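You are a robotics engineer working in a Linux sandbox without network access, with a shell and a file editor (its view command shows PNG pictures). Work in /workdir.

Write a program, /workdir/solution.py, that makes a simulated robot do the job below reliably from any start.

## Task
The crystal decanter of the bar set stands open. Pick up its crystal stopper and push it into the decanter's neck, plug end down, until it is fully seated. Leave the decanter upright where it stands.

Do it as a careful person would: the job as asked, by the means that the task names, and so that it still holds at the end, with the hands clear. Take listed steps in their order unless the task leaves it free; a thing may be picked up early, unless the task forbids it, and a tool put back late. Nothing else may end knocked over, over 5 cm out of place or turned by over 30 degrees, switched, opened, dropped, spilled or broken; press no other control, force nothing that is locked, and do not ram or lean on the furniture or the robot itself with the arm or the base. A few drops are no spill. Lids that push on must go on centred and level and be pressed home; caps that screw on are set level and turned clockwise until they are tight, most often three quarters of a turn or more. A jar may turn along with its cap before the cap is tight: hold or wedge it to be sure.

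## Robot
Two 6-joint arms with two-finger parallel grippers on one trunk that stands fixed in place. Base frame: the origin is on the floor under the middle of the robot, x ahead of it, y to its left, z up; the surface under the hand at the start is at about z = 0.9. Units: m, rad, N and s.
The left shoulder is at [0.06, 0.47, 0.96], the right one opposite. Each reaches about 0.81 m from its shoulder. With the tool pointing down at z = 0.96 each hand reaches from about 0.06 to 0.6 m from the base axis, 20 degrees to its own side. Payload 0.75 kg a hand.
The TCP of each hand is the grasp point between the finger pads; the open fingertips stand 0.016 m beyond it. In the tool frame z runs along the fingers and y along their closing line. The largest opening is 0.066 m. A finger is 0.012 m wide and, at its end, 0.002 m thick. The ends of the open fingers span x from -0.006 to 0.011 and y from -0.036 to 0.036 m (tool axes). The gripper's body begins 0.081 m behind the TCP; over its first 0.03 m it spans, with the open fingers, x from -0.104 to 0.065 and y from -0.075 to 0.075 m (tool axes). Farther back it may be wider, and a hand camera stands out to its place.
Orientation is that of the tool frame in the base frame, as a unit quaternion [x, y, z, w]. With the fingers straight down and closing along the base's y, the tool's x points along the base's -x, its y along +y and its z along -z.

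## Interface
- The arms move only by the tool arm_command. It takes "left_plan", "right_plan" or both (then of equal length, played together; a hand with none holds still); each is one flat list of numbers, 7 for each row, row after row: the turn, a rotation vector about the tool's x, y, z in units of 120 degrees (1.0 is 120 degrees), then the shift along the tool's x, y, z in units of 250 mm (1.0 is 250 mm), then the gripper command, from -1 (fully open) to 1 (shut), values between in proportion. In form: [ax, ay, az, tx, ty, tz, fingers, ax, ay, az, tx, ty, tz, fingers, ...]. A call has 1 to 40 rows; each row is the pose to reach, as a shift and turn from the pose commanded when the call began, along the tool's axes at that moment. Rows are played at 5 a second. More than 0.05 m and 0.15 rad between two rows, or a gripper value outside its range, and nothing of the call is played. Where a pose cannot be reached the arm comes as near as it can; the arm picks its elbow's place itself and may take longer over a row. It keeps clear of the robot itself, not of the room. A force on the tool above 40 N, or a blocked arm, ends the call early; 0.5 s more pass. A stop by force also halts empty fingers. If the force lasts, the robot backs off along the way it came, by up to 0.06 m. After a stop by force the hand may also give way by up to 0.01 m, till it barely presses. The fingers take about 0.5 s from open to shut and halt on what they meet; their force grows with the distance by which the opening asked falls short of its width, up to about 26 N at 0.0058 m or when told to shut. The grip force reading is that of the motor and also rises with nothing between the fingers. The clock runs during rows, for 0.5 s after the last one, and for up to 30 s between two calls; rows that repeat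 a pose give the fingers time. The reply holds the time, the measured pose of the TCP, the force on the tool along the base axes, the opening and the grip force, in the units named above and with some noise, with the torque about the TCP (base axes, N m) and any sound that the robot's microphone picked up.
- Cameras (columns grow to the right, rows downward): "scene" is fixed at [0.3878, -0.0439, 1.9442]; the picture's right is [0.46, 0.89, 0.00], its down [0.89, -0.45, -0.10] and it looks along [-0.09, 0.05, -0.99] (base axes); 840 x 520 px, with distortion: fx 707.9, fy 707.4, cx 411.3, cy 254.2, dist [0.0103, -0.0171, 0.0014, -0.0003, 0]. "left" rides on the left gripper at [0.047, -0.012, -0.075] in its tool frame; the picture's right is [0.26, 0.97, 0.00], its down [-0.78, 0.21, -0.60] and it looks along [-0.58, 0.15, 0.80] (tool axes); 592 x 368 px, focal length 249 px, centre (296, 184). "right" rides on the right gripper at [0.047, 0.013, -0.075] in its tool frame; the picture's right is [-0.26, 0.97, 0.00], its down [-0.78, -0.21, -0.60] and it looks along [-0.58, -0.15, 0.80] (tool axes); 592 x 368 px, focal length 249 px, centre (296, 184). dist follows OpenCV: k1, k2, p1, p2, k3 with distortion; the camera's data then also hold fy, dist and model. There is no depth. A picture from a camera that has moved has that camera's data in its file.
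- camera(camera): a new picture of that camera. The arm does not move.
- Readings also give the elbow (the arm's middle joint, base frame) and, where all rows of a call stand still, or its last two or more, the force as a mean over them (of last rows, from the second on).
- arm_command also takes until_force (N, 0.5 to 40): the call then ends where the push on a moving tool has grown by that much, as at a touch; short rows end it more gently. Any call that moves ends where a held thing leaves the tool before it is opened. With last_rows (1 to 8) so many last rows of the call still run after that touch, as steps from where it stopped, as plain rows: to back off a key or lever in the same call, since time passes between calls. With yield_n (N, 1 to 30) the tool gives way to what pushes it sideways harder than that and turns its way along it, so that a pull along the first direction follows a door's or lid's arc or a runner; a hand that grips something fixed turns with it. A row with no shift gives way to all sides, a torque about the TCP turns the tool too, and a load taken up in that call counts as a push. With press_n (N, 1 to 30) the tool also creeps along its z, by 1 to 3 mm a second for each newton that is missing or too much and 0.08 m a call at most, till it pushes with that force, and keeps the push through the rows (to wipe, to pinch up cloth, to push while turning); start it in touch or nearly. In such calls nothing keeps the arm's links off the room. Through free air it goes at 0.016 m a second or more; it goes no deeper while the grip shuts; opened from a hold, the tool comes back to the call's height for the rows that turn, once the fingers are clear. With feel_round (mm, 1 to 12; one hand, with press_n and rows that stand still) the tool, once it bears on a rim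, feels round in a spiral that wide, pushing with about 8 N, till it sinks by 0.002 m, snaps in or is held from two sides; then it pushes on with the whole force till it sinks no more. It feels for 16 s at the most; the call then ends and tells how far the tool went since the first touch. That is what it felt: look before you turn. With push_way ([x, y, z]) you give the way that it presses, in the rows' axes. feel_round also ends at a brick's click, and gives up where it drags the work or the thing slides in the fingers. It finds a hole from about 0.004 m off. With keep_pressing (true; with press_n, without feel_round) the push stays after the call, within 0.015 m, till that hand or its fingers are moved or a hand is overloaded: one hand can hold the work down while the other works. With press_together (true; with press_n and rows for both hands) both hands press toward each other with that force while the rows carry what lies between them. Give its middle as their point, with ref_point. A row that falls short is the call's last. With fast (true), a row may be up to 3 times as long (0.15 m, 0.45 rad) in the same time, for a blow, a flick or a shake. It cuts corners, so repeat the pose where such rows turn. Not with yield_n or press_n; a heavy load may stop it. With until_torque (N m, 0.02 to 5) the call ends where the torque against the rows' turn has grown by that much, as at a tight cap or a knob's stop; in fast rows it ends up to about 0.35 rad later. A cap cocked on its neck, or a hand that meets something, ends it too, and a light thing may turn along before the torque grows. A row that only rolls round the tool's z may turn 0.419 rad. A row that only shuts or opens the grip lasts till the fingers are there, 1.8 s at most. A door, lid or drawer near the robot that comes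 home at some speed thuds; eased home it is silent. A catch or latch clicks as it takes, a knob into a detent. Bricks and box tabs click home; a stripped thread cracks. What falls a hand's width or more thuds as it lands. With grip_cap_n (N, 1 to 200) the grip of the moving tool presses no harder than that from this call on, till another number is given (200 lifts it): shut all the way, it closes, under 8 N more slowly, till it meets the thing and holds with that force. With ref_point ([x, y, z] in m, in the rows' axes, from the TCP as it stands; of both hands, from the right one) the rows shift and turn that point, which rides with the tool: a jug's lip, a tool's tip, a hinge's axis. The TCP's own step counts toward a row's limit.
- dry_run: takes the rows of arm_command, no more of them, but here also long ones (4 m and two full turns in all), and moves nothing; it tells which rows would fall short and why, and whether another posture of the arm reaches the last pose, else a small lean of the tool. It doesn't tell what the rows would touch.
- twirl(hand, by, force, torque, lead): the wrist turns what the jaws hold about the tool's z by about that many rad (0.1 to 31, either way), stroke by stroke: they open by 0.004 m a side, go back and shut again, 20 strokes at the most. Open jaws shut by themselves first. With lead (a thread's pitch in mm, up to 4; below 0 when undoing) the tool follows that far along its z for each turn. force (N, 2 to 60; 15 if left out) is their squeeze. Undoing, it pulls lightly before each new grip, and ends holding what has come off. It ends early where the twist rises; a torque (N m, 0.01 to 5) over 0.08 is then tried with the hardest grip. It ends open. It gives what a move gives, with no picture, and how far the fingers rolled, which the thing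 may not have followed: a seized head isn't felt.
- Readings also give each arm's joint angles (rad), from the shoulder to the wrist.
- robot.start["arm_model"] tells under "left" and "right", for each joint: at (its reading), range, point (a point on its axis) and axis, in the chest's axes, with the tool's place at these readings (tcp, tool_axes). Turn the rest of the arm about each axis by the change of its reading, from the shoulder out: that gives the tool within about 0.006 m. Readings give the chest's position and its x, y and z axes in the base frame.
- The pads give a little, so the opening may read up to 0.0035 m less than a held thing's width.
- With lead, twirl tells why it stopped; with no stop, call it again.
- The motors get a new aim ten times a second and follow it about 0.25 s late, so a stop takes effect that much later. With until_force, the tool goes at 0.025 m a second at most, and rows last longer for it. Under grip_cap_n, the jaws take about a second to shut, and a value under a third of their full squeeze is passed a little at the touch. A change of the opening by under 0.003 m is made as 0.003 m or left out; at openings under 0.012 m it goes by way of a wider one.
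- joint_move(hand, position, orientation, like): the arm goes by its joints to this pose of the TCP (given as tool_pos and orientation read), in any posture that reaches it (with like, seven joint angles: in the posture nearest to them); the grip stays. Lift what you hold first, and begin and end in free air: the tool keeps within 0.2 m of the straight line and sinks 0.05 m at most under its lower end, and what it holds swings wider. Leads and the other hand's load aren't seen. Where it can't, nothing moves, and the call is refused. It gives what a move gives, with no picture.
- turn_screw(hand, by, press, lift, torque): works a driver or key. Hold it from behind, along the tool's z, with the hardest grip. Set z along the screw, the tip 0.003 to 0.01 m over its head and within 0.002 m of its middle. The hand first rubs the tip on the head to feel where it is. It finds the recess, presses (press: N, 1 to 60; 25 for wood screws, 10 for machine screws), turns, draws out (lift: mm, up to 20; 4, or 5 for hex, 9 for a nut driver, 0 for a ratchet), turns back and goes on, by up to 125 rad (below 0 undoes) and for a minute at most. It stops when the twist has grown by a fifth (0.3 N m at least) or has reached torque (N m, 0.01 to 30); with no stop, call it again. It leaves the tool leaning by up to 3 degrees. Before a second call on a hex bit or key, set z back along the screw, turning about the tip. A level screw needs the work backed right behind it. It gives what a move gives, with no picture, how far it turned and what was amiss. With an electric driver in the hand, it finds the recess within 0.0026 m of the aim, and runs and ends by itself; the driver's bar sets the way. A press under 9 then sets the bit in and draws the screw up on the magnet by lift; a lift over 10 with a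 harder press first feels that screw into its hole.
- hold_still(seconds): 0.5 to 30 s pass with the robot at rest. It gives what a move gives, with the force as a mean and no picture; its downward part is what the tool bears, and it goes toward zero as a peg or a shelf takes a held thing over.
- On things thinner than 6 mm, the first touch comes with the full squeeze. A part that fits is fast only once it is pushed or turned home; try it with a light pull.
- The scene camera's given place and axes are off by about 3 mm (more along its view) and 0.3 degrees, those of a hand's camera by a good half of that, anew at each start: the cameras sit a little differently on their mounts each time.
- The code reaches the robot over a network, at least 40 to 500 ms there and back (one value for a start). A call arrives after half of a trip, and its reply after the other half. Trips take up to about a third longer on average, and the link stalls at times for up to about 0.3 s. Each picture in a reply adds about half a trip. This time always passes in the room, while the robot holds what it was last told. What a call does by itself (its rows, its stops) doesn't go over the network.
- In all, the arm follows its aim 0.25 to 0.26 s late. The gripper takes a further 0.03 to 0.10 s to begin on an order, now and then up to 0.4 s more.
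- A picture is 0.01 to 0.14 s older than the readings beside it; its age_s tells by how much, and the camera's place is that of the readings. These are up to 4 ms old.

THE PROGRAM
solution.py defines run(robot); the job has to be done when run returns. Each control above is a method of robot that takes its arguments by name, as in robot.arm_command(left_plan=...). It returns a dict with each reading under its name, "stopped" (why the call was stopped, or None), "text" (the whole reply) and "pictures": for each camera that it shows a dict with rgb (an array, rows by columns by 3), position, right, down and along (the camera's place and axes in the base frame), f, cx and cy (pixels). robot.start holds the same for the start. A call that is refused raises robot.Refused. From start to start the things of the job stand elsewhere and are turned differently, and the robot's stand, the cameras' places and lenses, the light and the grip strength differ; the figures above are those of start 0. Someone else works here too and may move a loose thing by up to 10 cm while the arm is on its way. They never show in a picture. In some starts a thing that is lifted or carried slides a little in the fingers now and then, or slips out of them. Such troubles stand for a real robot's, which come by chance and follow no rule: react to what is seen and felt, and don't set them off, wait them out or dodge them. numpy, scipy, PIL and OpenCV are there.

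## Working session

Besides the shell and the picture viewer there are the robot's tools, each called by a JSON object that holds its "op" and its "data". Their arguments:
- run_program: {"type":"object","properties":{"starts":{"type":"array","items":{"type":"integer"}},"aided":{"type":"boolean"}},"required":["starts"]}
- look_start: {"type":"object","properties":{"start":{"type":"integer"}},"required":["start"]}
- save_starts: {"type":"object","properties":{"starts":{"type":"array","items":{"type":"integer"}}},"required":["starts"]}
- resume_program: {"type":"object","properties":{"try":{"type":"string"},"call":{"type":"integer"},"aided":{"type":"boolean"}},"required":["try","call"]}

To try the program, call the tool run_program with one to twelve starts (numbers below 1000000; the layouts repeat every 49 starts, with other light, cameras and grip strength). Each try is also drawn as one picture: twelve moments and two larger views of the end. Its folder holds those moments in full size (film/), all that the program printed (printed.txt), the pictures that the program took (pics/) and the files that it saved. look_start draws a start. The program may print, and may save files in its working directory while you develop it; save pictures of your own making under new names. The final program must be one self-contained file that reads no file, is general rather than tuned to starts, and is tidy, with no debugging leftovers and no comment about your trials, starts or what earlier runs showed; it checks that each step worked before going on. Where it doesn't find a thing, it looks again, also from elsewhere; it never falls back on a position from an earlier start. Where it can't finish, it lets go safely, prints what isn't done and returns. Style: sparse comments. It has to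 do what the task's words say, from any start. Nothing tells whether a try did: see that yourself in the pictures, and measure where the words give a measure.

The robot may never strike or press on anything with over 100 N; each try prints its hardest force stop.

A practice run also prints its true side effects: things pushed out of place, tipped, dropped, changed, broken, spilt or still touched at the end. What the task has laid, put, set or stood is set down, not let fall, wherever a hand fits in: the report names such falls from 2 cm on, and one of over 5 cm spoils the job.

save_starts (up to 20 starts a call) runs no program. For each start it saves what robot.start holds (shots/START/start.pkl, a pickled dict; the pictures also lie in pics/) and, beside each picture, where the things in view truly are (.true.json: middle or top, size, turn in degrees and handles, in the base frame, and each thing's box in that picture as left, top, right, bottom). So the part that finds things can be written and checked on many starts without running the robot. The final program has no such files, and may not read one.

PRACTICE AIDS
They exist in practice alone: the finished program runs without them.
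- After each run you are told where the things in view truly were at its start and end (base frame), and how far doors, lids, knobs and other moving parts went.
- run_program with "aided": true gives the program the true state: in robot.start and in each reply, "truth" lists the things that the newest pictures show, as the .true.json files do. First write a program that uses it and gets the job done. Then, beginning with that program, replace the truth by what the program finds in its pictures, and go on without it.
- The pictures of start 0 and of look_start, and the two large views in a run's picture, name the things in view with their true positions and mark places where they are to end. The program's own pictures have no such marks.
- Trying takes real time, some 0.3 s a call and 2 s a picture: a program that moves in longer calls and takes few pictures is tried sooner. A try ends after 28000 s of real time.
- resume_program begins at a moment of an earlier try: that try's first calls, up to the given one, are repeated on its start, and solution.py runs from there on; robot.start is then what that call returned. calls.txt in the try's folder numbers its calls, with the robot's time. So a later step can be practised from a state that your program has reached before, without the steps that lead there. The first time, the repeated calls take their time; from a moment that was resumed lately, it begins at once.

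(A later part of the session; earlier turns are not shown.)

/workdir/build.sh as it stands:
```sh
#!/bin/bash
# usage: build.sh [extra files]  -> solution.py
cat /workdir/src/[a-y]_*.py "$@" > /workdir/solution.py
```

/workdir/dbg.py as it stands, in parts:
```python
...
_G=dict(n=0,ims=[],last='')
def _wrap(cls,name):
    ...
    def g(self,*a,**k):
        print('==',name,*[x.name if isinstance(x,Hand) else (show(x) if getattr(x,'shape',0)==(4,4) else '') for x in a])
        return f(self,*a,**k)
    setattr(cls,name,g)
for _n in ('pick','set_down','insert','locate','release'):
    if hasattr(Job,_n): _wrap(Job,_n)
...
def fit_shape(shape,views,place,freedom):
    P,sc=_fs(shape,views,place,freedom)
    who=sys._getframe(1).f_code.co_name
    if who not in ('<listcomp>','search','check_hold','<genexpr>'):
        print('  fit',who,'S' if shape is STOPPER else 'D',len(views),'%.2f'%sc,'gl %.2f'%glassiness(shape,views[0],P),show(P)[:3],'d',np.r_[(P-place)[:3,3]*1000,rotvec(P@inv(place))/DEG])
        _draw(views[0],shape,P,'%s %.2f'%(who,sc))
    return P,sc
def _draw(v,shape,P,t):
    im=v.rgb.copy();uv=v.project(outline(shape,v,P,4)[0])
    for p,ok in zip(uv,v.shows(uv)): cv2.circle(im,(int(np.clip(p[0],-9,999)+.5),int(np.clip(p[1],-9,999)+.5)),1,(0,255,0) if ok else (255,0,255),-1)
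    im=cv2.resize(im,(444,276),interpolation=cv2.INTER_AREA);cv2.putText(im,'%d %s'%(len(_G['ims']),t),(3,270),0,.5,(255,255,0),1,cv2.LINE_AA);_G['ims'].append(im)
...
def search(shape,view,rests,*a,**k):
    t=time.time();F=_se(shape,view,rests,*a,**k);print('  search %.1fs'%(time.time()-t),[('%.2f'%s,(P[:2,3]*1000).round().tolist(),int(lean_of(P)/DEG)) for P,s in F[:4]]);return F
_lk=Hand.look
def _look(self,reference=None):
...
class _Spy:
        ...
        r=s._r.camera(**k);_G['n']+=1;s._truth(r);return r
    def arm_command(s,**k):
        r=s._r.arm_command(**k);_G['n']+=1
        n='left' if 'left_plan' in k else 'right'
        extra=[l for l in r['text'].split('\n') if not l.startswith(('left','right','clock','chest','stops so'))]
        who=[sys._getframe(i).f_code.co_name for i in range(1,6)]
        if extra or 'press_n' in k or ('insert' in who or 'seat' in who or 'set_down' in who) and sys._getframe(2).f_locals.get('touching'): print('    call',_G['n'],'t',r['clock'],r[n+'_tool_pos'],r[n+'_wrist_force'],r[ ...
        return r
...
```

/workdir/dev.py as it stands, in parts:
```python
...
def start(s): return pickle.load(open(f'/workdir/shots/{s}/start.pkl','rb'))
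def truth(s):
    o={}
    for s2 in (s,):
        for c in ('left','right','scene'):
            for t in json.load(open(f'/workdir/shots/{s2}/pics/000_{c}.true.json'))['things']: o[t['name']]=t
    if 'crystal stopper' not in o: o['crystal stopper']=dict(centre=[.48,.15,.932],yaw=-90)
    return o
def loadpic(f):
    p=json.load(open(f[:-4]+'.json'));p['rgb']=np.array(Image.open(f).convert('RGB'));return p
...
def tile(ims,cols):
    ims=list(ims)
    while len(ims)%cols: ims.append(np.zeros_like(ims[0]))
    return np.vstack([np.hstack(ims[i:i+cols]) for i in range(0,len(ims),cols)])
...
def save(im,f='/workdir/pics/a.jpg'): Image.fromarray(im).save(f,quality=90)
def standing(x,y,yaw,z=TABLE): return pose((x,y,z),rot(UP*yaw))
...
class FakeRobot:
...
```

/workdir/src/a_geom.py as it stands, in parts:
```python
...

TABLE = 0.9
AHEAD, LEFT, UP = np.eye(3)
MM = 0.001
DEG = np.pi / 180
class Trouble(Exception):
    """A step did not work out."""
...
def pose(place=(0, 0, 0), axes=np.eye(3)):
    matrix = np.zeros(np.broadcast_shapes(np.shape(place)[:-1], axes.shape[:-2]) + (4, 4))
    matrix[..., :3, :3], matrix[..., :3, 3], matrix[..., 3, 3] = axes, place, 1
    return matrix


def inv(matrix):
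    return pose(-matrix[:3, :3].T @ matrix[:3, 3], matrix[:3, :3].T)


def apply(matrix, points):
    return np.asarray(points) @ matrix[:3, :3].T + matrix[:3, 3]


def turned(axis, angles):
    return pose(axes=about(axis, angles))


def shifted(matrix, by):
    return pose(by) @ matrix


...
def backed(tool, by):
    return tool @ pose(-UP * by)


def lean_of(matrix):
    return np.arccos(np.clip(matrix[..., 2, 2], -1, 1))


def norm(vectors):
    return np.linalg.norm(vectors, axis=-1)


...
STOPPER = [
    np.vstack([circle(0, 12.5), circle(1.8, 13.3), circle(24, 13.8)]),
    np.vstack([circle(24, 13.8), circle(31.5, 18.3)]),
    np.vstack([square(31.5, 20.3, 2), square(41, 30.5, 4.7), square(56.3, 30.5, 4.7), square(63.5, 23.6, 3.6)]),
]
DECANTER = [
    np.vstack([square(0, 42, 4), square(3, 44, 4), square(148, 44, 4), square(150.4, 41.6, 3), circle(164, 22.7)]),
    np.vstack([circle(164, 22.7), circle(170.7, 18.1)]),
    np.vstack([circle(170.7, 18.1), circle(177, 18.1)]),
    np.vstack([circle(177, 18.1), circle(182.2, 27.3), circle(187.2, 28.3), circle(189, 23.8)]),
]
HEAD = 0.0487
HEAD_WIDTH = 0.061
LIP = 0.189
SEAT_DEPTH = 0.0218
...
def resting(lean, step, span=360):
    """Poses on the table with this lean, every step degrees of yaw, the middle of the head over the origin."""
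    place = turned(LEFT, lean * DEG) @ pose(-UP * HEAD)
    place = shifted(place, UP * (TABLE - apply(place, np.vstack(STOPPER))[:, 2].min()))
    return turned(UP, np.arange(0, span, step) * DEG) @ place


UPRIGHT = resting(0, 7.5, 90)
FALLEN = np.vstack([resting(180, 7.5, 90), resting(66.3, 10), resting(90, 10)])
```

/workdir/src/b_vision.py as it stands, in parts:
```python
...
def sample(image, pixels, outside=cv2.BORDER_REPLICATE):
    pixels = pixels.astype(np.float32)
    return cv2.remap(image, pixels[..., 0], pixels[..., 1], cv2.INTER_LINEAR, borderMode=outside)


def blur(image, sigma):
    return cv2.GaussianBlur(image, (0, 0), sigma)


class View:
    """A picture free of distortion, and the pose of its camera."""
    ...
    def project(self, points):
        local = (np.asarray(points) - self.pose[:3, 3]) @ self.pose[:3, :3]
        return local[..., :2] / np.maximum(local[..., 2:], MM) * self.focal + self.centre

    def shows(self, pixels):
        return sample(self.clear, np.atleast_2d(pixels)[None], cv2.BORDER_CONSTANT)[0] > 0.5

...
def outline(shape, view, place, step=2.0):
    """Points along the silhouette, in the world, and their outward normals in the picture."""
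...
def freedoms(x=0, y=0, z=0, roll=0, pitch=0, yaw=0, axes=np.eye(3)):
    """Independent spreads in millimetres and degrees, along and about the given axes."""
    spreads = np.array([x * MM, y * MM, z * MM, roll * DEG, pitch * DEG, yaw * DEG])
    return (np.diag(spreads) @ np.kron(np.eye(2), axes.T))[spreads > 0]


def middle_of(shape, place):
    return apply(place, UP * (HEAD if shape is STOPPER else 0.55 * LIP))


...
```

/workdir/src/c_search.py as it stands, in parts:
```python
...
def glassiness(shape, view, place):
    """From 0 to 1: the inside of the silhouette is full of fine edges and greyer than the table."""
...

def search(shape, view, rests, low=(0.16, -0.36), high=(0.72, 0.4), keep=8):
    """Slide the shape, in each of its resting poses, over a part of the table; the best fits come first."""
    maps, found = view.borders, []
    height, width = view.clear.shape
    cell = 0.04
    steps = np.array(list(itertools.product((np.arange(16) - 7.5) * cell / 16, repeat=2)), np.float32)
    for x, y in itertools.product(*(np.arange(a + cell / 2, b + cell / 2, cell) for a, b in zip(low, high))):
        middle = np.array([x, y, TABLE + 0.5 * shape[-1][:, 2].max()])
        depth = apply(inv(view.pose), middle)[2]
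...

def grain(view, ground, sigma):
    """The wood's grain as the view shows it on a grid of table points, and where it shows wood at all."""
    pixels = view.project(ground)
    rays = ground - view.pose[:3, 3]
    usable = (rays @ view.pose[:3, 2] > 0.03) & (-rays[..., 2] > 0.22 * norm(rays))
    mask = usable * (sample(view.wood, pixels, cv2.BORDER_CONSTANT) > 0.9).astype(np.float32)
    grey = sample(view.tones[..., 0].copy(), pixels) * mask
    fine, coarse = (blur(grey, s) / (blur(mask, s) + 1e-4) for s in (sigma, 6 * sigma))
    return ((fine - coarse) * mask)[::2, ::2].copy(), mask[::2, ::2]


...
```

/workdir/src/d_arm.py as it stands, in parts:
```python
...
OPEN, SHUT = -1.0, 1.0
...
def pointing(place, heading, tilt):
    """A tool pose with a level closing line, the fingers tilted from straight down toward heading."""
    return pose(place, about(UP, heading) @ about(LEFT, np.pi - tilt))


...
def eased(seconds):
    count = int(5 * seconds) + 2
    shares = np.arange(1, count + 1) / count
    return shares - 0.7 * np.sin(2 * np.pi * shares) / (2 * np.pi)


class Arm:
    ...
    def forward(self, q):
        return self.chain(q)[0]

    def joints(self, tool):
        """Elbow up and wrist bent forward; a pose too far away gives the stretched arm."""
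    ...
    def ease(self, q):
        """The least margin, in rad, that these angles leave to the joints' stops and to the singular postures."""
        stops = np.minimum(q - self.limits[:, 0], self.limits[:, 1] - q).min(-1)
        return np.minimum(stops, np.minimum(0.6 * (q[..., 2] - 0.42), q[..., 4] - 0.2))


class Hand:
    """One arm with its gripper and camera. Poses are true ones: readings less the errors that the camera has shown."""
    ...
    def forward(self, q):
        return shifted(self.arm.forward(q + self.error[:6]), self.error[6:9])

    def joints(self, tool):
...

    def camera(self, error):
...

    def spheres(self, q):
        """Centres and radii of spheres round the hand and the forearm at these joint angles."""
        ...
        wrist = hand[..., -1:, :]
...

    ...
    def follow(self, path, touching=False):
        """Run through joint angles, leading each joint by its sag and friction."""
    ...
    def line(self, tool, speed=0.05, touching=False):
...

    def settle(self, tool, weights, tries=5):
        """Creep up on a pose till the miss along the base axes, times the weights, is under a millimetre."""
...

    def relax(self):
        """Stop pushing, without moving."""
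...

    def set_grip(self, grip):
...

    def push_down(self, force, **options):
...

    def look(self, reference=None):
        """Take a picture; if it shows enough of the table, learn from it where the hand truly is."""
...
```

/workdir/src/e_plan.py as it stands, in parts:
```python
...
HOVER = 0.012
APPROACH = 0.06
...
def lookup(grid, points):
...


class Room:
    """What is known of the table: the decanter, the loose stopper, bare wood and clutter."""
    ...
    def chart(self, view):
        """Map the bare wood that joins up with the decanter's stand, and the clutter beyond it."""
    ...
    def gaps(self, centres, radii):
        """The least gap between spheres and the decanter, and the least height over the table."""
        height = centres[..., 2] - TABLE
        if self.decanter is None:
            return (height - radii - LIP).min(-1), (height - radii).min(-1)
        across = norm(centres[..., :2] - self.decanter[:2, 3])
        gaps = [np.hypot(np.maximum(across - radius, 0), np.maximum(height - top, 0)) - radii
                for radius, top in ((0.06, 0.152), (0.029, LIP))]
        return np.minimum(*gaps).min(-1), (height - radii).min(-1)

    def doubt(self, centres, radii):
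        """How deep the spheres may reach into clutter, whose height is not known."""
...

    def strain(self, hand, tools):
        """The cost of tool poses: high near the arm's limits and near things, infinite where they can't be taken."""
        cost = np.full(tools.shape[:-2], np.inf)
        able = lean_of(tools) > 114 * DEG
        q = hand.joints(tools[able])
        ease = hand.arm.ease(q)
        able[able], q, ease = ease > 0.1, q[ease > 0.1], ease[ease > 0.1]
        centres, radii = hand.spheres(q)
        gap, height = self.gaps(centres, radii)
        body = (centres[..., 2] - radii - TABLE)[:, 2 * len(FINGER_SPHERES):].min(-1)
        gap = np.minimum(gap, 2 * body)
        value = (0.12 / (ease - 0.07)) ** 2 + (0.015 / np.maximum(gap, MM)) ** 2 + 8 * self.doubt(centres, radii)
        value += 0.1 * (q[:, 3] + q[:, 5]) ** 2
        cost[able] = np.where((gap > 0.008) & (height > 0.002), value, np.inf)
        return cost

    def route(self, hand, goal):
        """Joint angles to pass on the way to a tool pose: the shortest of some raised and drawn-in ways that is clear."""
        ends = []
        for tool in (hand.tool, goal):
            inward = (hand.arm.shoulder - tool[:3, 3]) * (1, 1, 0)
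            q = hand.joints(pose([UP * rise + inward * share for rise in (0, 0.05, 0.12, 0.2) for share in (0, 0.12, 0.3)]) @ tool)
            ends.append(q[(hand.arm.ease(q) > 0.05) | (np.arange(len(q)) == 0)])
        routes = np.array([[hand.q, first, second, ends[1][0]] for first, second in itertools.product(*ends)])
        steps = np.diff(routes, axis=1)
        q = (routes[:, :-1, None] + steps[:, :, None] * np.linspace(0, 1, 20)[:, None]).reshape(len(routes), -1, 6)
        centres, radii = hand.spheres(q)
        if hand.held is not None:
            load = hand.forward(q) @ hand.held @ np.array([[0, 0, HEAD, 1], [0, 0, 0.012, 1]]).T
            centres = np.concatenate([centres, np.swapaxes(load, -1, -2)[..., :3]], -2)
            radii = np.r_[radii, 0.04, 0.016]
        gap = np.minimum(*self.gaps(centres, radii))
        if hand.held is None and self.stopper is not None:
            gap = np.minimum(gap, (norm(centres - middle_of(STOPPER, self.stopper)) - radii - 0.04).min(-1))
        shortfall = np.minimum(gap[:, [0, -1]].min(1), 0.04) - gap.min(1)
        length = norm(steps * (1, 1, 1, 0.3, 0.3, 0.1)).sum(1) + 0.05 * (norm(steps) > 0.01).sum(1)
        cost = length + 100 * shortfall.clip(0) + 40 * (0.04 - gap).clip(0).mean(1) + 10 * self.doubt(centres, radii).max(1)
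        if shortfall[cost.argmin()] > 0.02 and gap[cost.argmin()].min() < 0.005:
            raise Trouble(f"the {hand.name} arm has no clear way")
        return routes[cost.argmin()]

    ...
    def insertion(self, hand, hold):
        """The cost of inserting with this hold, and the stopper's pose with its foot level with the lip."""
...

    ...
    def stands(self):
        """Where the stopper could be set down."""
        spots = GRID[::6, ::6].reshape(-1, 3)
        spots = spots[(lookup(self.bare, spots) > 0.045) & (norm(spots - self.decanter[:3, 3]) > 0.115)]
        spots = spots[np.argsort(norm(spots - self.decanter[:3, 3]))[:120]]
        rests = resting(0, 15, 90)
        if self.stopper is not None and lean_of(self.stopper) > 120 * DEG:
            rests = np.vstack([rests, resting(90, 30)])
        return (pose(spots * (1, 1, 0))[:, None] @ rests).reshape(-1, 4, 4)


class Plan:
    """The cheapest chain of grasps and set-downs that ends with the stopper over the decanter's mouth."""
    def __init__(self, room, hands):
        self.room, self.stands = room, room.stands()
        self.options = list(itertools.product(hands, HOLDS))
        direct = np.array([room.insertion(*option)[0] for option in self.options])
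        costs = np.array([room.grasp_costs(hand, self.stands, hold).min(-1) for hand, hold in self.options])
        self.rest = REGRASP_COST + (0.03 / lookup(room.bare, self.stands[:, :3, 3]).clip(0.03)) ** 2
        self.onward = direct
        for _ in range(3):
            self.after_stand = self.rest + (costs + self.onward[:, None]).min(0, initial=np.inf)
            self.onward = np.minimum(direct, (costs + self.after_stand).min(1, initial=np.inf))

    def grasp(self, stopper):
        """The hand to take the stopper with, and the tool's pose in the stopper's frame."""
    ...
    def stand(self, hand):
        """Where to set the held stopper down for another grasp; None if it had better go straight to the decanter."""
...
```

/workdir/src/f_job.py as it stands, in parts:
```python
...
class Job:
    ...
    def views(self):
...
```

```bash
cd /workdir && cp -r src src_v1 && python - <<'EOF'
import re
p='src/a_geom.py';s=open(p).read()
s=s.replace('''UPRIGHT = resting(0, 7.5, 90)
FALLEN = np.vstack([resting(180, 7.5, 90), resting(66.3, 10), resting(90, 10)])
''','''UPRIGHT = resting(0, 7.5, 90)
# Upright, on its top, propped on the plug, and on a side of the head.
RESTS = [UPRIGHT, resting(180, 7.5, 90), resting(66.3, 7.5), resting(90, 7.5)]
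''')
open(p,'w').write(s)
p='src/c_search.py';s=open(p).read()
a=s.index('def search(');b=s.index('def grain(')
s=s[:a]+'''def search(shape, view, rests, centre=(0.44, 0.02), reach=(0.28, 0.5), keep=8):
    """Slide the shape, in each of its resting poses, over a part of the table; the best fits come first."""
    maps, found = view.borders, []
    height, width = view.clear.shape
    cell = 0.04
    steps = np.array(list(itertools.product((np.arange(16) - 7.5) * cell / 16, repeat=2)), np.float32)
    for x, y in itertools.product(*(mid + np.arange(cell / 2 - half, half, cell) for mid, half in zip(centre, reach))):
        middle = middle_of(shape, shifted(rests[0], (x, y, 0)))
        depth = apply(inv(view.pose), middle)[2]
        pixels = view.project(middle + np.c_[2 * steps, np.zeros(len(steps))])
        if depth < 0.08 or (sample(view.busy, pixels[None])[0] * view.shows(pixels)).mean() < 0.04:
            continue
        best = (-1, None)
        for rest in rests:
            place = shifted(rest, (x, y, 0))
            points, normals = outline(shape, view, place, step=max(2, 0.004 * view.focal[0] / depth))
            pixels = view.project(points)
            slopes = np.array([view.project(points + way * MM) - pixels for way in np.eye(3)[:2]]) / MM
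            moved = (pixels.ravel() + 0.5).astype(np.float32) + steps @ slopes.reshape(2, -1).astype(np.float32)
            moved = moved.astype(np.int32)
            layer = np.rint(np.arctan2(normals[:, 1], normals[:, 0]) * 8 / np.pi).astype(np.int32) % 16
            scores = maps.take((layer * height + moved[:, 1::2].clip(0, height - 1)) * width
                               + moved[:, ::2].clip(0, width - 1)).mean(1)
            if scores.max() > best[0]:
                best = scores.max(), shifted(place, (*steps[scores.argmax()], 0))
        found.append((best[1], best[0] * glassiness(shape, view, best[1])))
    fits = [fit_shape(shape, [view], place, freedoms(2, 2, yaw=3)) for place, _ in ranked(found)[:keep]]
    return ranked((place, score * glassiness(shape, view, place)) for place, score in fits)


def ranked(fits):
    return sorted(fits, key=lambda item: -item[1])


def identify(shape, views, families, spot):
    """The pose near a spot that the views bear out best, of those that the first view suggests."""
    fits = [(None, 0.0)]
    for rests in families:
        for place, _ in search(shape, views[0], rests, spot[:2], (0.04, 0.04), keep=3)[:2]:
            place, score = fit_shape(shape, views, place, freedoms(2, 2, yaw=2))
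            fits.append((place, score * glassiness(shape, views[0], place)))
    return ranked(fits)[0]


'''+s[b:]
open(p,'w').write(s)
EOF
cat > t9.py <<'EOF'
from dev import *
import sys
for run,true in (('016_start7',(0.365,0.2,65)),('016_start0',(0.324,-0.04,180)),('016_start2',(0.485,0.199,0))):
    fs=sorted(glob.glob(f'runs/{run}/pics/*scene.png'))
    v=View(loadpic(fs[-1]));t=time.time()
    F=search(STOPPER,v,np.vstack([r[::2] for r in RESTS[:3]]))
    print(run,true,'%.1fs'%(time.time()-t),[('%.2f'%s,(middle_of(STOPPER,P)[:2]*1000).round().tolist(),int(lean_of(P)/DEG)) for P,s in F[:6]])
EOF
python t9.py; ls runs/016_start7/pics | tail -5; cat replay.py t8.py t6.py
```

```text
016_start7 (0.365, 0.2, 65) 5.0s [('0.40', [351.0, 206.0], 66), ('0.36', [351.0, 202.0], 66), ('0.27', [391.0, -56.0], 180), ('0.26', [391.0, -37.0], 66), ('0.24', [419.0, -32.0], 66), ('0.23', [420.0, -41.0], 66)]
016_start0 (0.324, -0.04, 180) 3.9s [('0.24', [678.0, 25.0], 66), ('0.23', [636.0, 25.0], 66), ('0.23', [681.0, 49.0], 180), ('0.20', [465.0, -109.0], 66), ('0.20', [672.0, 53.0], 180), ('0.20', [686.0, 40.0], 66)]
016_start2 (0.485, 0.199, 0) 3.1s [('0.41', [483.0, 189.0], 0), ('0.39', [482.0, 188.0], 0), ('0.31', [486.0, 201.0], 180), ('0.21', [720.0, -243.0], 0), ('0.21', [480.0, 212.0], 66), ('0.21', [499.0, -131.0], 0)]
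028_left.png
038_scene.json
038_scene.png
040_left.json
040_left.png
from dev import *
np.set_printoptions(precision=1,suppress=True,linewidth=200)
class Replay:
    def __init__(s,n,run):
        s.start=start(n);s.run=run
        s.files=sorted(glob.glob(run+'/pics/*.png'))[3:]
        s.nom={h:inv(pose(s.start[h+'_tool_pos'],Rotation.from_quat(s.start[h+'_orientation']).as_matrix()))@View(s.start['pictures'][h]).pose for h in('left','right')}
        s.hands={h:Hand(s,h) for h in ('left','right')}
    def camera(s,camera): return dict(pictures={camera:s.pic})
    def load(s,f):
        s.pic=loadpic(f);n=f[:-4].split('_')[-1]
        if n=='scene': return None
        h=s.hands[n];h.q=h.arm.joints(View(s.pic).pose@inv(s.nom[n]));return h
from replay import *
import sys
n=int(sys.argv[1]);R=Replay(n,sys.argv[2]);scene=None
for f in R.files[:int(sys.argv[3])]:
    h=R.load(f)
    if h is None:
        scene=scene or View(R.pic);continue
    t0=h.tool;t=time.time();v=h.look(scene)
    print(f[-13:-4],v.placed,np.round(h.q,1),step_between(t0,h.tool)/np.repeat([MM,DEG],3),h.error[:6]/DEG,'%.1f'%(time.time()-t))
from dev import *
import sys
ims=[]
for s in range(int(sys.argv[1]),49,2):
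    r=FakeRobot(s);T=truth(s);v=View(r.start['pictures']['scene'])
    if s==25: T['crystal stopper']['centre']=[.53,.15]
    room=Room();t=T['crystal decanter'];room.decanter=standing(*t['centre'][:2],t['yaw']*DEG);room.stopper=standing(*T['crystal stopper']['centre'][:2],0)
    room.chart(v)
    hands=[Hand(r,n) for n in ('left','right')]
    t0=time.time();P=Plan(room,hands);t1=time.time()-t0
    S=room.stopper;o=''
    for k in range(3):
        try: h,g=P.grasp(S)
        except Trouble as e: o+=str(e);break
        h.held=inv(g);tool=S@g
        o+=' | %s tilt %.0f head %.0f ease %.2f gap %.0f'%(h.name,180-lean_of(tool)/DEG,np.arctan2(-tool[0,1],tool[1,1])/DEG,h.arm.ease(h.joints(tool)),room.gaps(*h.spheres(h.joints(tool)))[0]*1000)
        S=P.stand(h)
        if S is None:
            c,m=room.insertion(h,h.held);o+=' => insert ease %.2f cost %.1f'%(h.arm.ease(h.joints(shifted(m,UP*HOVER)@g)),c);break
        o+=' -> (%.2f %.2f) ease %.2f'%(*S[:2,3],h.arm.ease(h.joints(S@g)))
    print(s,room.decanter[:2,3],len(P.stands),'%.1fs'%t1,o,flush=True)
```

```bash
cd /workdir && ls runs/016_start0/pics | tail -6; python - <<'EOF'
from dev import *
a=loadpic('runs/016_start0/pics/'+sorted(__import__('os').listdir('runs/016_start0/pics'))[-3])['rgb']
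fs=sorted(glob.glob('runs/016_start0/pics/*.png'));print(fs[-2:])
A=loadpic(fs[-2])['rgb'];B=loadpic(fs[-1])['rgb']
B=cv2.resize(B,(836,520))
save(np.hstack([A,B]))
EOF
```

```text
049_right.json
049_right.png
056_scene.json
056_scene.png
058_left.json
058_left.png
['runs/016_start0/pics/056_scene.png', 'runs/016_start0/pics/058_left.png']
```

View /workdir/pics/a.jpg

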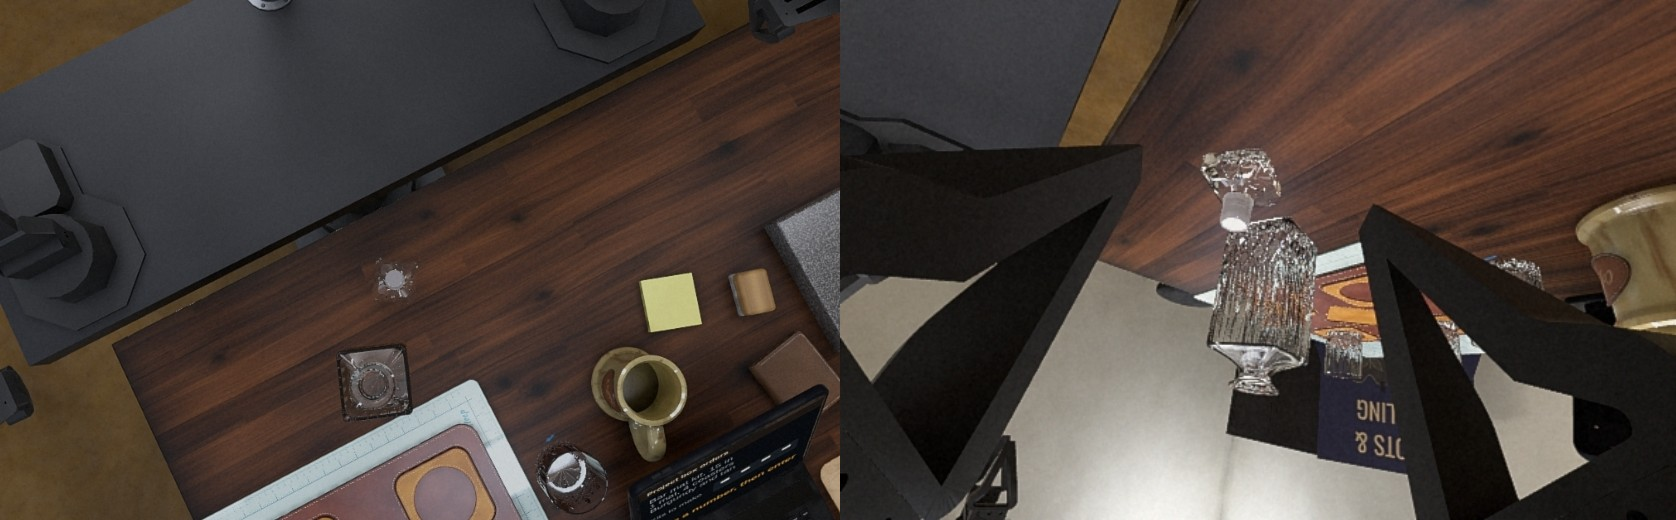

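```bash
cd /workdir && python - <<'EOF'
p='src/c_search.py';s=open(p).read()
b=s.index('def grain(')
s=s[:b]+'''def newcomers(view, before):
    """Points over the table where something with fine edges has turned up since an earlier view of a fixed camera."""
    change = (norm(blur(view.tones - before.tones, 1)) > 0.2) * cv2.dilate(view.busy, np.ones((5, 5)))
    change, spots = blur(change, 10), []
    peaks = np.argwhere((change == cv2.dilate(change, np.ones((41, 41)))) & (change > 0.2))
    for row, column in sorted(peaks, key=lambda peak: -change[tuple(peak)]):
        ray = view.pose[:3, :3] @ np.r_[((column, row) - view.centre) / view.focal, 1]
        spots.append(view.pose[:3, 3] + ray * (TABLE + 0.03 - view.pose[2, 3]) / ray[2])
    return spots


'''+s[b:]
open(p,'w').write(s)
EOF
cat > t9.py <<'EOF'
from dev import *
import sys
ims=[]
for run,true in (('016_start7',(0.365,0.2,65)),('016_start0',(0.324,-0.04,180)),('016_start2',(0.485,0.199,0))):
    fs=sorted(glob.glob(f'runs/{run}/pics/*scene.png'))
    v=View(loadpic(fs[-1]));b=View(loadpic(fs[1]));t=time.time()
    print(run,true,np.round(newcomers(v,b),3).tolist())
    d=norm(blur(v.tones - b.tones, 1));print(np.percentile(d,[50,90,99]))
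    change = (d > 0.2) * cv2.dilate(v.busy, np.ones((5, 5)))
    ims.append(cv2.resize((np.dstack([np.clip(d*2,0,1),change,blur(change,10)])*255).astype(np.uint8),None,fx=.6,fy=.6))
    # hand view
    R=None
save(tile(ims,3))
EOF
python t9.py
```

```text
016_start7 (0.365, 0.2, 65) [[0.355, 0.205, 0.93], [0.214, 8.343, 0.93], [2.231, 18.697, 0.93], [-1.152, -1.61, 0.93], [0.506, 5.126, 0.93], [-0.001, -4.872, 0.93], [0.159, -11.891, 0.93], [0.315, -1.389, 0.93], [-1.105, -2.069, 0.93], [-1.5, 24.242, 0.93], [0.175, 3.665, 0.93], [-1.314, -3.928, 0.93], [1.831, -15.646, 0.93], [-0.231, -0.15, 0.93], [2.442, -9.499, 0.93]]
[0.02 0.06 0.66]
016_start0 (0.324, -0.04, 180) [[0.324, -0.038, 0.93], [0.197, 0.643, 0.93], [0.226, 0.699, 0.93], [0.252, -0.595, 0.93], [0.18, -0.591, 0.93], [0.362, 0.104, 0.93]]
[0.03 0.07 1.05]
016_start2 (0.485, 0.199, 0) [[0.506, 0.186, 0.93]]
[0.02 0.04 0.07]
```

View /workdir/pics/a.jpg

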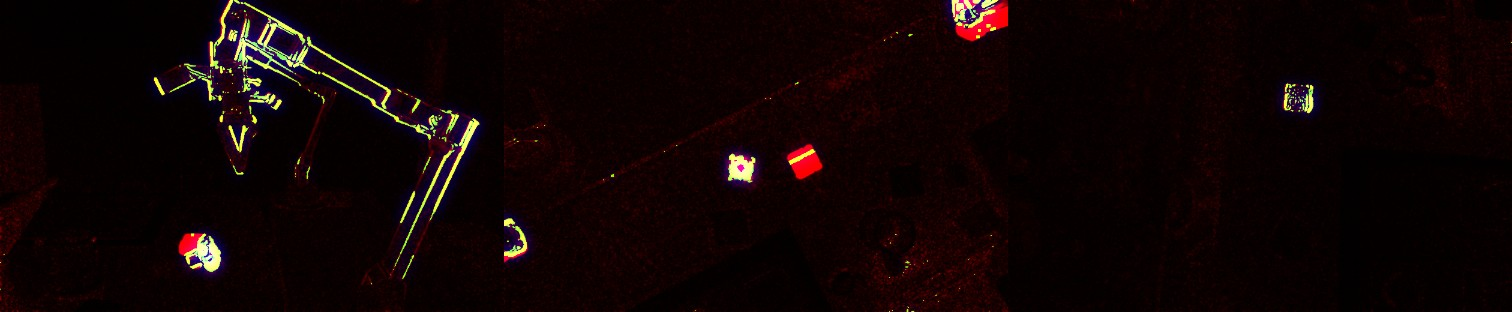

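```bash
cd /workdir && python - <<'EOF'
p='src/e_plan.py';s=open(p).read()
s=s.replace('''        if self.decanter is None:
            return (height - radii - LIP).min(-1), (height - radii).min(-1)
''','''        if self.decanter is None:
            return (height - radii - LIP - 0.045).min(-1), (height - radii).min(-1)
''')
s=s.replace('''        centres, radii = hand.spheres(q)
        if hand.held is not None:
            load = hand.forward(q) @ hand.held @ np.array([[0, 0, HEAD, 1], [0, 0, 0.012, 1]]).T
            centres = np.concatenate([centres, np.swapaxes(load, -1, -2)[..., :3]], -2)
            radii = np.r_[radii, 0.04, 0.016]
''','''        (centres, radii), astray = hand.spheres(q), 0
        if hand.held is not None:
            load = hand.forward(q) @ hand.held @ np.array([[0, 0, HEAD, 1], [0, 0, 0.012, 1]]).T
            centres = np.concatenate([centres, np.swapaxes(load, -1, -2)[..., :3]], -2)
            radii = np.r_[radii, 0.04, 0.016]
            margin = (0.06 + 0.3 * (load[..., 2, 0] - TABLE) - lookup(self.bare, load[..., :3, 0])).clip(0)
            astray = (margin[:, 1:] * norm(np.diff(load[..., :3, 0], axis=1))).sum(1)
''')
s=s.replace('''        cost = length + 100 * shortfall.clip(0) + 40 * (0.04 - gap).clip(0).mean(1) + 10 * self.doubt(centres, radii).max(1)
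''','''        cost = length + 100 * shortfall.clip(0) + 40 * (0.04 - gap).clip(0).mean(1) + 100 * astray
        cost += 10 * self.doubt(centres, radii).max(1)
''')
s=s.replace('''            rests = np.vstack([rests, resting(90, 30)])''','''            rests = np.vstack([rests, resting(102, 30)])''')
s=s.replace('''REGRASP_COST + (0.03 / lookup''','''REGRASP_COST + (0.05 / lookup''')
open(p,'w').write(s)
EOF
cat > t10.py <<'EOF'
from dev import *
import sys
rng=np.random.default_rng(1)
def chain(room,hands):
    t0=time.time();P=Plan(room,hands);t1=time.time()-t0
    S=room.stopper;o=''
    for k in range(4):
        try: h,g=P.grasp(S)
        except Trouble as e: o+=' !!'+str(e);break
        h.held=inv(g);tool=S@g
        o+=' | %s tilt %.0f ease %.2f'%(h.name[0],180-lean_of(tool)/DEG,h.arm.ease(h.joints(tool)))
        S=P.stand(h)
        if S is None:
            c,m=room.insertion(h,h.held);o+=' => tilt %.0f cost %.1f'%(180-lean_of(m@g)/DEG,c);break
        o+=' -> (%.2f %.2f L%.0f) tilt %.0f'%(*S[:2,3],lean_of(S)/DEG,180-lean_of(S@g)/DEG)
        if lean_of(S)>80*DEG:
            m=middle_of(STOPPER,S);yaw=np.arctan2(S[1,2],S[0,2]);S=pose(m*(1,1,0))@turned(UP,yaw)@resting(rng.choice([90,66.3]),360)[0]
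            o+='L%.0f'%(lean_of(S)/DEG)
        room.stopper=S;h.held=None;P=Plan(room,hands)
    h=None
    for h in hands: h.held=None
    return o
for s in range(int(sys.argv[1]),49,6):
    r=FakeRobot(s);T=truth(s);v=View(r.start['pictures']['scene'])
    if s==25: T['crystal stopper']['centre']=[.53,.15]
    room=Room();t=T['crystal decanter'];room.decanter=standing(*t['centre'][:2],t['yaw']*DEG);room.stopper=standing(*T['crystal stopper']['centre'][:2],0)
    room.chart(v)
    hands=[Hand(r,n) for n in ('left','right')]
    for lean in (180,66.3,66.3):
        a,b=np.array(T['crystal stopper']['centre'][:2]),room.decanter[:2,3]
        while True:
            xy=a+(b-a)*rng.uniform(0,1.2)+rng.normal(size=2)*.06
            if norm(xy-b)>.095 and lookup(room.bare,np.r_[xy,0])>.03: break
        yaw=rng.uniform(0,360)
        room.stopper=pose((*xy,0))@turned(UP,yaw*DEG)@resting(lean,360)[0]
        print(s,b,xy,'L%.0f y%.0f'%(lean,yaw),chain(room,hands),flush=True)
EOF
python t10.py 0
```

```text
0 [ 0.43 -0.12] [0.38 0.13] L180 y119  | l tilt 45 ease 0.68 -> (0.35 0.08 L102) tilt 33L90 | r tilt 30 ease 0.48 => tilt 60 cost 0.7
0 [ 0.43 -0.12] [0.44 0.02] L66 y145  | l tilt 41 ease 0.31 -> (0.34 0.12 L0) tilt 25 | r tilt 40 ease 0.41 => tilt 40 cost 0.2
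0 [ 0.43 -0.12] [0.38 0.05] L66 y101  | l tilt 36 ease 0.45 -> (0.34 0.09 L0) tilt 30 | r tilt 40 ease 0.49 => tilt 40 cost 0.2
6 [ 0.33 -0.02] [ 0.41 -0.11] L180 y261  | r tilt 50 ease 0.47 -> (0.32 -0.23 L102) tilt 28L66 | r tilt 21 ease 0.93 => tilt 45 cost 0.3
6 [ 0.33 -0.02] [0.32 0.07] L66 y224  !!no hand can get at the stopper
6 [ 0.33 -0.02] [0.46 0.03] L66 y14  !!no hand can get at the stopper
12 [ 0.42 -0.06] [0.33 0.03] L180 y231  | l tilt 45 ease 0.21 -> (0.39 0.40 L102) tilt 33L66 | l tilt 11 ease 0.91 => tilt 55 cost 0.7
12 [ 0.42 -0.06] [0.46 0.17] L66 y283  | l tilt 6 ease 0.39 => tilt 60 cost 0.8
12 [ 0.42 -0.06] [0.47 0.07] L66 y29  !!no hand can get at the stopper
18 [ 0.39 -0.03] [0.39 0.07] L180 y232  | l tilt 50 ease 0.54 -> (0.41 0.47 L102) tilt 28L66 | l tilt 21 ease 0.61 => tilt 45 cost 0.4
18 [ 0.39 -0.03] [0.43 0.19] L66 y347  | l tilt 11 ease 0.46 => tilt 55 cost 0.5
18 [ 0.39 -0.03] [0.5  0.14] L66 y152  | l tilt 31 ease 0.45 -> (0.43 0.45 L0) tilt 35 | l tilt 45 ease 0.84 => tilt 45 cost 0.4
24 [ 0.45 -0.08] [0.47 0.05] L180 y331  | l tilt 45 ease 0.27 -> (0.45 0.40 L102) tilt 33L66 | l tilt 6 ease 0.84 => tilt 60 cost 1.2
24 [ 0.45 -0.08] [ 0.35 -0.13] L66 y23  !!no hand can get at the stopper
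24 [ 0.45 -0.08] [0.5  0.15] L66 y143  | l tilt 31 ease 0.42 -> (0.40 0.12 L0) tilt 35 | r tilt 45 ease 0.33 => tilt 45 cost 0.3
30 [ 0.44 -0.09] [0.46 0.26] L180 y38  | l tilt 45 ease 0.81 -> (0.42 0.22 L102) tilt 33L66 | l tilt 1 ease 0.66 => tilt 65 cost 1.1
30 [ 0.44 -0.09] [0.41 0.02] L66 y228  !!no hand can get at the stopper
30 [ 0.44 -0.09] [0.38 0.24] L66 y92  | l tilt 1 ease 0.81 => tilt 65 cost 1.1
36 [ 0.32 -0.13] [0.38 0.11] L180 y251  | l tilt 45 ease 0.77 -> (0.33 0.31 L102) tilt 33L66 | l tilt 11 ease 0.97 => tilt 55 cost 0.9
36 [ 0.32 -0.13] [0.31 0.05] L66 y164  | l tilt 11 ease 0.63 => tilt 55 cost 0.9
36 [ 0.32 -0.13] [ 0.43 -0.14] L66 y131  !!no hand can get at the stopper
42 [ 0.41 -0.14] [0.42 0.07] L180 y113  | l tilt 45 ease 0.49 -> (0.35 0.11 L102) tilt 33L90 | r tilt 30 ease 0.36 => tilt 60 cost 0.6
42 [ 0.41 -0.14] [0.32 0.26] L66 y48  | l tilt 26 ease 0.93 -> (0.34 0.09 L0) tilt 40 | r tilt 35 ease 0.46 => tilt 35 cost 0.2
42 [ 0.41 -0.14] [ 0.43 -0.03] L66 y277  !!no hand can get at the stopper
48 [0.45 0.02] [0.31 0.12] L180 y250  | l tilt 45 ease 0.44 -> (0.41 0.20 L102) tilt 33L66 | l tilt 21 ease 0.78 => tilt 45 cost 0.4
48 [0.45 0.02] [0.45 0.18] L66 y72  | l tilt 21 ease 0.60 => tilt 45 cost 0.4
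48 [0.45 0.02] [ 0.41 -0.08] L66 y159  !!no hand can get at the stopper
```

```bash
cd /workdir && cat > src/f_job.py <<'EOF'


# ---------------------------------------------------------------- the job

SWEEP = [(0.42, 0.1), (0.42, -0.1), (0.5, 0.25), (0.35, -0.22), (0.55, 0.0), (0.3, 0.2), (0.45, 0.4), (0.45, -0.35)]
JOINT_SPEEDS = np.array([0.35, 0.35, 0.45, 0.7, 0.7, 0.7])


class Job:
    def __init__(self, robot):
        self.robot, self.room = robot, Room()
        self.hands = [Hand(robot, name) for name in ("left", "right")]
        self.first_scene = self.scene = self.plan = self.taken_from = None
        self.pressed = False

    @property
    def holder(self):
        return next((hand for hand in self.hands if hand.held is not None), None)

    def travel(self, hand, goal):
        for other in self.hands:
            if other is not hand:
                self.park(other)
        self.move(hand, goal)

    def move(self, hand, goal):
        route, speeds = self.room.route(hand, goal), JOINT_SPEEDS * (1 if hand.held is None else 0.7)
        path = []
        for start, step in zip(route, np.diff(route, axis=0)):
            if step.any():
                path += list(start + step * eased(np.abs(step / speeds).max())[:, None])
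        hand.follow(path)

    def park(self, hand):
        home = hand.arm.shoulder + (0.22, 0, 0.24)
        if norm(hand.tool[:3, 3] - home) > 0.1:
            self.move(hand, pointing(home, 0, 0))

    def inspect(self, target):
        """A hand's view of a point, from the first lookout at which the hand can place itself."""
        lookouts = sorted((item for hand in self.hands for item in self.room.lookouts(hand, target)), key=lambda item: item[0])
        for _, hand, tool in lookouts[:13:3]:
            self.travel(hand, tool)
            view = hand.look(self.scene)
            if view.placed:
                return view
        return None

    def leads(self, shape, families):
        """Points at which the shape may be, each with the view that suggests it."""
        if shape is STOPPER:
            yield from ((spot, self.scene) for spot in newcomers(self.scene, self.first_scene)[:4])
        rests = np.vstack([family[::2] for family in families[:3]])
        for view in itertools.chain([self.scene], (self.inspect(np.array([*spot, TABLE + 0.05])) for spot in SWEEP)):
            for place, score in search(shape, view, rests)[:3] if view else ():
                if score > 0.15:
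                    yield middle_of(shape, place), view

    def locate(self, shape, families):
        """The shape's pose, and the hand's view that bears it out."""
        tried = []
        for spot, view in self.leads(shape, families):
            if sum(norm(spot - other) < 0.03 for other in tried) < (1 if view is self.scene else 2):
                tried.append(spot)
                closer = self.inspect(spot)
                place, score = identify(shape, [closer, view], families, spot) if closer else (None, 0)
                if score > 0.24:
                    return place, closer
        raise Trouble(f"the {'stopper' if shape is STOPPER else 'decanter'} can't be found")

    def on_decanter(self, view):
        """The stopper's pose if the view shows it in the decanter's neck or on its lip."""
        mouth = self.room.decanter[:3, 3] + UP * LIP
        fits = []
        for depth, spread in ((SEAT_DEPTH, 1), (0.01, 3), (0, 5)):
            for yaw in range(0, 90, 15):
                place = pose(mouth - UP * depth) @ turned(UP, yaw * DEG)
                fits.append(fit_shape(STOPPER, [view], place, freedoms(spread, spread, 3, spread, spread, 5)))
        place, score = ranked(fits)[0]
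        return place if score * glassiness(STOPPER, view, place) > 0.24 else None

    def survey(self):
        """Find the decanter and the stopper afresh."""
        room = self.room
        for hand in self.hands:
            self.park(hand)
        self.scene = View(self.robot.camera(camera="scene")["pictures"]["scene"])
        self.first_scene = self.first_scene or self.scene
        room.decanter = room.stopper = None
        room.decanter = self.locate(DECANTER, [UPRIGHT])[0]
        if self.taken_from is not None:
            view = self.inspect(room.decanter[:3, 3] + UP * LIP)
            room.stopper = self.on_decanter(view) if view else None
        if room.stopper is None:
            room.stopper = self.locate(STOPPER, RESTS)[0]
        room.chart(self.scene)

    def depth(self, stopper):
        """How far the plug is in the neck; negative if it is elsewhere."""
        foot = stopper[:3, 3] - self.room.decanter[:3, 3]
        return LIP - foot[2] if norm(foot[:2]) < 0.008 and foot[2] > LIP / 2 else -1.0

    def pick(self, hand, grasp):
        room = self.room
        self.travel(hand, backed(room.stopper @ grasp, 0.15))
        across = np.diag([0.3, 1.2, 0.3]) @ (room.stopper @ grasp)[:3, :3].T
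        for back, spread, reference in ((APPROACH, 5, self.scene), (0.03, 3, self.scene), (0, 1.5, None)):
            view = hand.look(reference)
            freedom = freedoms(spread, spread, 0 if view.placed else spread, yaw=spread)
            place, score = fit_shape(STOPPER, [view], room.stopper, freedom)
            if score < 0.25:
                raise Trouble("the stopper is not where it was")
            room.stopper = place
            hand.settle(backed(place @ grasp, back), across, tries=3 if back else 1)
        hand.set_grip(SHUT)
        if not HEAD_WIDTH - 0.005 < hand.width < HEAD_WIDTH + 0.003:
            raise Trouble("the fingers did not close on the stopper's head")
        self.taken_from, room.stopper = room.stopper, None
        hand.held = inv(hand.tool) @ self.taken_from
        if self.depth(self.taken_from) < 0.006:
            hand.line(shifted(hand.tool, UP * 0.04))
        hand.look()

    def release(self, hand):
        hand.relax()
        hand.set_grip(OPEN)
        hand.line(backed(hand.tool, APPROACH), 0.04)

    def set_down(self, hand, stand):
        self.travel(hand, shifted(stand, UP * 0.06) @ inv(hand.held))
        hand.look(self.scene)
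        hand.line(shifted(stand, UP * 0.012) @ inv(hand.held))
        for depth in (0.008, 0.02, 0.035):
            hand.line(shifted(stand, -UP * depth) @ inv(hand.held), 0.02, touching=True)
            if (hand.tool @ hand.held)[2, 3] - stand[2, 3] > 0.005 - depth:
                break
        self.release(hand)
        self.room.stopper = stand if lean_of(stand) < 5 * DEG else None

    def insert(self, hand):
        """Bring the plug over the mouth and lower it into the neck."""
        room = self.room
        mouth = room.insertion(hand, hand.held)[1]
        outward = (mouth @ inv(hand.held))[:3, 2] * (1, 1, 0)
        outward /= norm(outward)

        def aim(rise, short=0.0):
            return pose(room.decanter[:3, 3] + UP * (LIP + rise) - outward * short, mouth[:3, :3]) @ inv(hand.held)

        self.travel(hand, aim(0.03, 0.09))
        view = hand.look(self.scene)
        room.decanter, score = fit_shape(DECANTER, [view], room.decanter, freedoms(4, 4, 0 if view.placed else 3))
        if score < 0.18:
            room.decanter = None
            raise Trouble("the decanter is not where it was")
        hand.line(aim(0.02), 0.08)
        for rise in (HOVER, 0.006):
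            place, score = fit_shape(DECANTER, [hand.look()], room.decanter, freedoms(2, 2))
            if score > 0.18:
                room.decanter = place
            hand.settle(aim(rise), np.diag([1, 1, 0.3]), tries=3)
        hand.line(aim(-0.012), 0.015, touching=True)
        if self.depth(hand.tool @ hand.held) < 0.006:
            hand.push_down(14, feel_round=8)
        if self.depth(hand.tool @ hand.held) < 0.006:
            raise Trouble("the plug did not find the mouth")

    def press(self, hand):
        """Push the plug home, let go, and see that it stays there."""
        hand.line(shifted(hand.tool, -UP * (SEAT_DEPTH + 0.012 - self.depth(hand.tool @ hand.held))), 0.02, touching=True)
        hand.push_down(16)
        if not hand.snapped:
            hand.push_down(23)
        place = hand.tool @ hand.held
        self.release(hand)
        view = hand.look()
        stopper, score = fit_shape(STOPPER, [view], place, freedoms(2, 2, 3, 2, 2, 2))
        self.room.decanter = fit_shape(DECANTER, [view], self.room.decanter, freedoms(2, 2, 3))[0]
        self.room.stopper = stopper
        if score < 0.22 or lean_of(stopper) > 5 * DEG or self.depth(stopper) < SEAT_DEPTH - (0.005 if hand.snapped else 0.001):
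            raise Trouble("the stopper is not seated")

    def withdraw(self):
        """After a failed step, get the hands away from whatever they are near."""
        for hand in self.hands:
            if hand.held is not None:
                hand.relax()
                hand.line(shifted(hand.tool, UP * 0.035), 0.03)
            elif hand.grip == SHUT and hand.width < 0.01:
                hand.line(backed(hand.tool, 0.04))
                hand.set_grip(OPEN)
            elif hand.grip == SHUT:
                self.release(hand)
            elif hand.tool[2, 3] < TABLE + LIP:
                hand.line(backed(hand.tool, APPROACH))
        self.room.stopper = None

    def step(self):
        """Do what is due next; True once the stopper is seated."""
        room, hand = self.room, self.holder
        if hand is None:
            if room.stopper is None or room.decanter is None:
                self.survey()
            self.plan = Plan(room, self.hands)
            self.pick(*self.plan.grasp(room.stopper))
        elif room.decanter is None:
            self.set_down(hand, self.taken_from)
        elif self.depth(hand.tool @ hand.held) >= 0.006:
            self.press(hand)
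            return True
        elif (stand := self.plan.stand(hand)) is not None:
            self.set_down(hand, stand)
        else:
            hand.snapped = False
            self.insert(hand)
        return False


def run(robot):
    job = Job(robot)
    troubles = 0
    for _ in range(30):
        try:
            if job.step():
                print("The stopper is seated.")
                break
        except Trouble as trouble:
            print(trouble)
            troubles += 1
            if troubles > 5:
                break
            job.withdraw()
    for hand in job.hands:
        job.park(hand)
EOF
python - <<'EOF'
p='/workdir/src/c_search.py';s=open(p).read()
s=s.replace('''def search(shape, view, rests, centre=(0.44, 0.02), reach=(0.28, 0.5), keep=8):''','''def search(shape, view, rests, centre=WORK_CENTRE, reach=WORK_REACH, keep=8):''')
s=s.replace('''    return spots
''','''    return [spot for spot in spots if (np.abs(spot[:2] - WORK_CENTRE) < WORK_REACH).all()]
''')
open(p,'w').write(s)
p='/workdir/src/a_geom.py';s=open(p).read()
s=s.replace('''TABLE = 0.9
''','''TABLE = 0.9
WORK_CENTRE, WORK_REACH = (0.44, 0.02), (0.28, 0.52)
''')
open(p,'w').write(s)
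p='/workdir/dbg.py';s=open(p).read()
s=s.replace("('pick','set_down','insert','locate','release')","('pick','set_down','insert','press','survey','withdraw')")
s=s.replace("('<listcomp>','search','check_hold','<genexpr>')","('<listcomp>','search','check_hold','<genexpr>','identify','on_decanter')")
s=s.replace("print('  search %.1fs'","(a or k) or print('  search %.1fs'")
s=s.replace("_lk=Hand.look",'''_id=identify
def identify(shape,views,families,spot):
    R=[_id(shape,views,[f],spot) for f in families];P,sc=ranked(R)[0]
    print('  identify','S' if shape is STOPPER else 'D',spot*1000,['%.2f'%s for _,s in R],*([] if P is None else [middle_of(shape,P)*1000,int(lean_of(P)/DEG+.5)]))
    if P is not None: _draw(views[0],shape,P,'ident %.2f'%sc)
    return P,sc
_lk=Hand.look''')
s=s.replace("'seat' in who","'press' in who")
s=s.replace("if extra or","if extra and 'snap' not in str(extra) and 0 or extra or")
s=s.replace("    def arm_command(s,**k):\n        r=s._r.arm_command(**k);_G['n']+=1","    def arm_command(s,**k):\n        r=s._r.arm_command(**k);_G['n']+=1;_G['t']=r['clock']")
s=s.replace("print('==',name,","print('==',name,'t',_G.get('t'),")
open(p,'w').write(s)
EOF
./build.sh dbg.py && python -c "import solution"
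```

```text
(no output)
```

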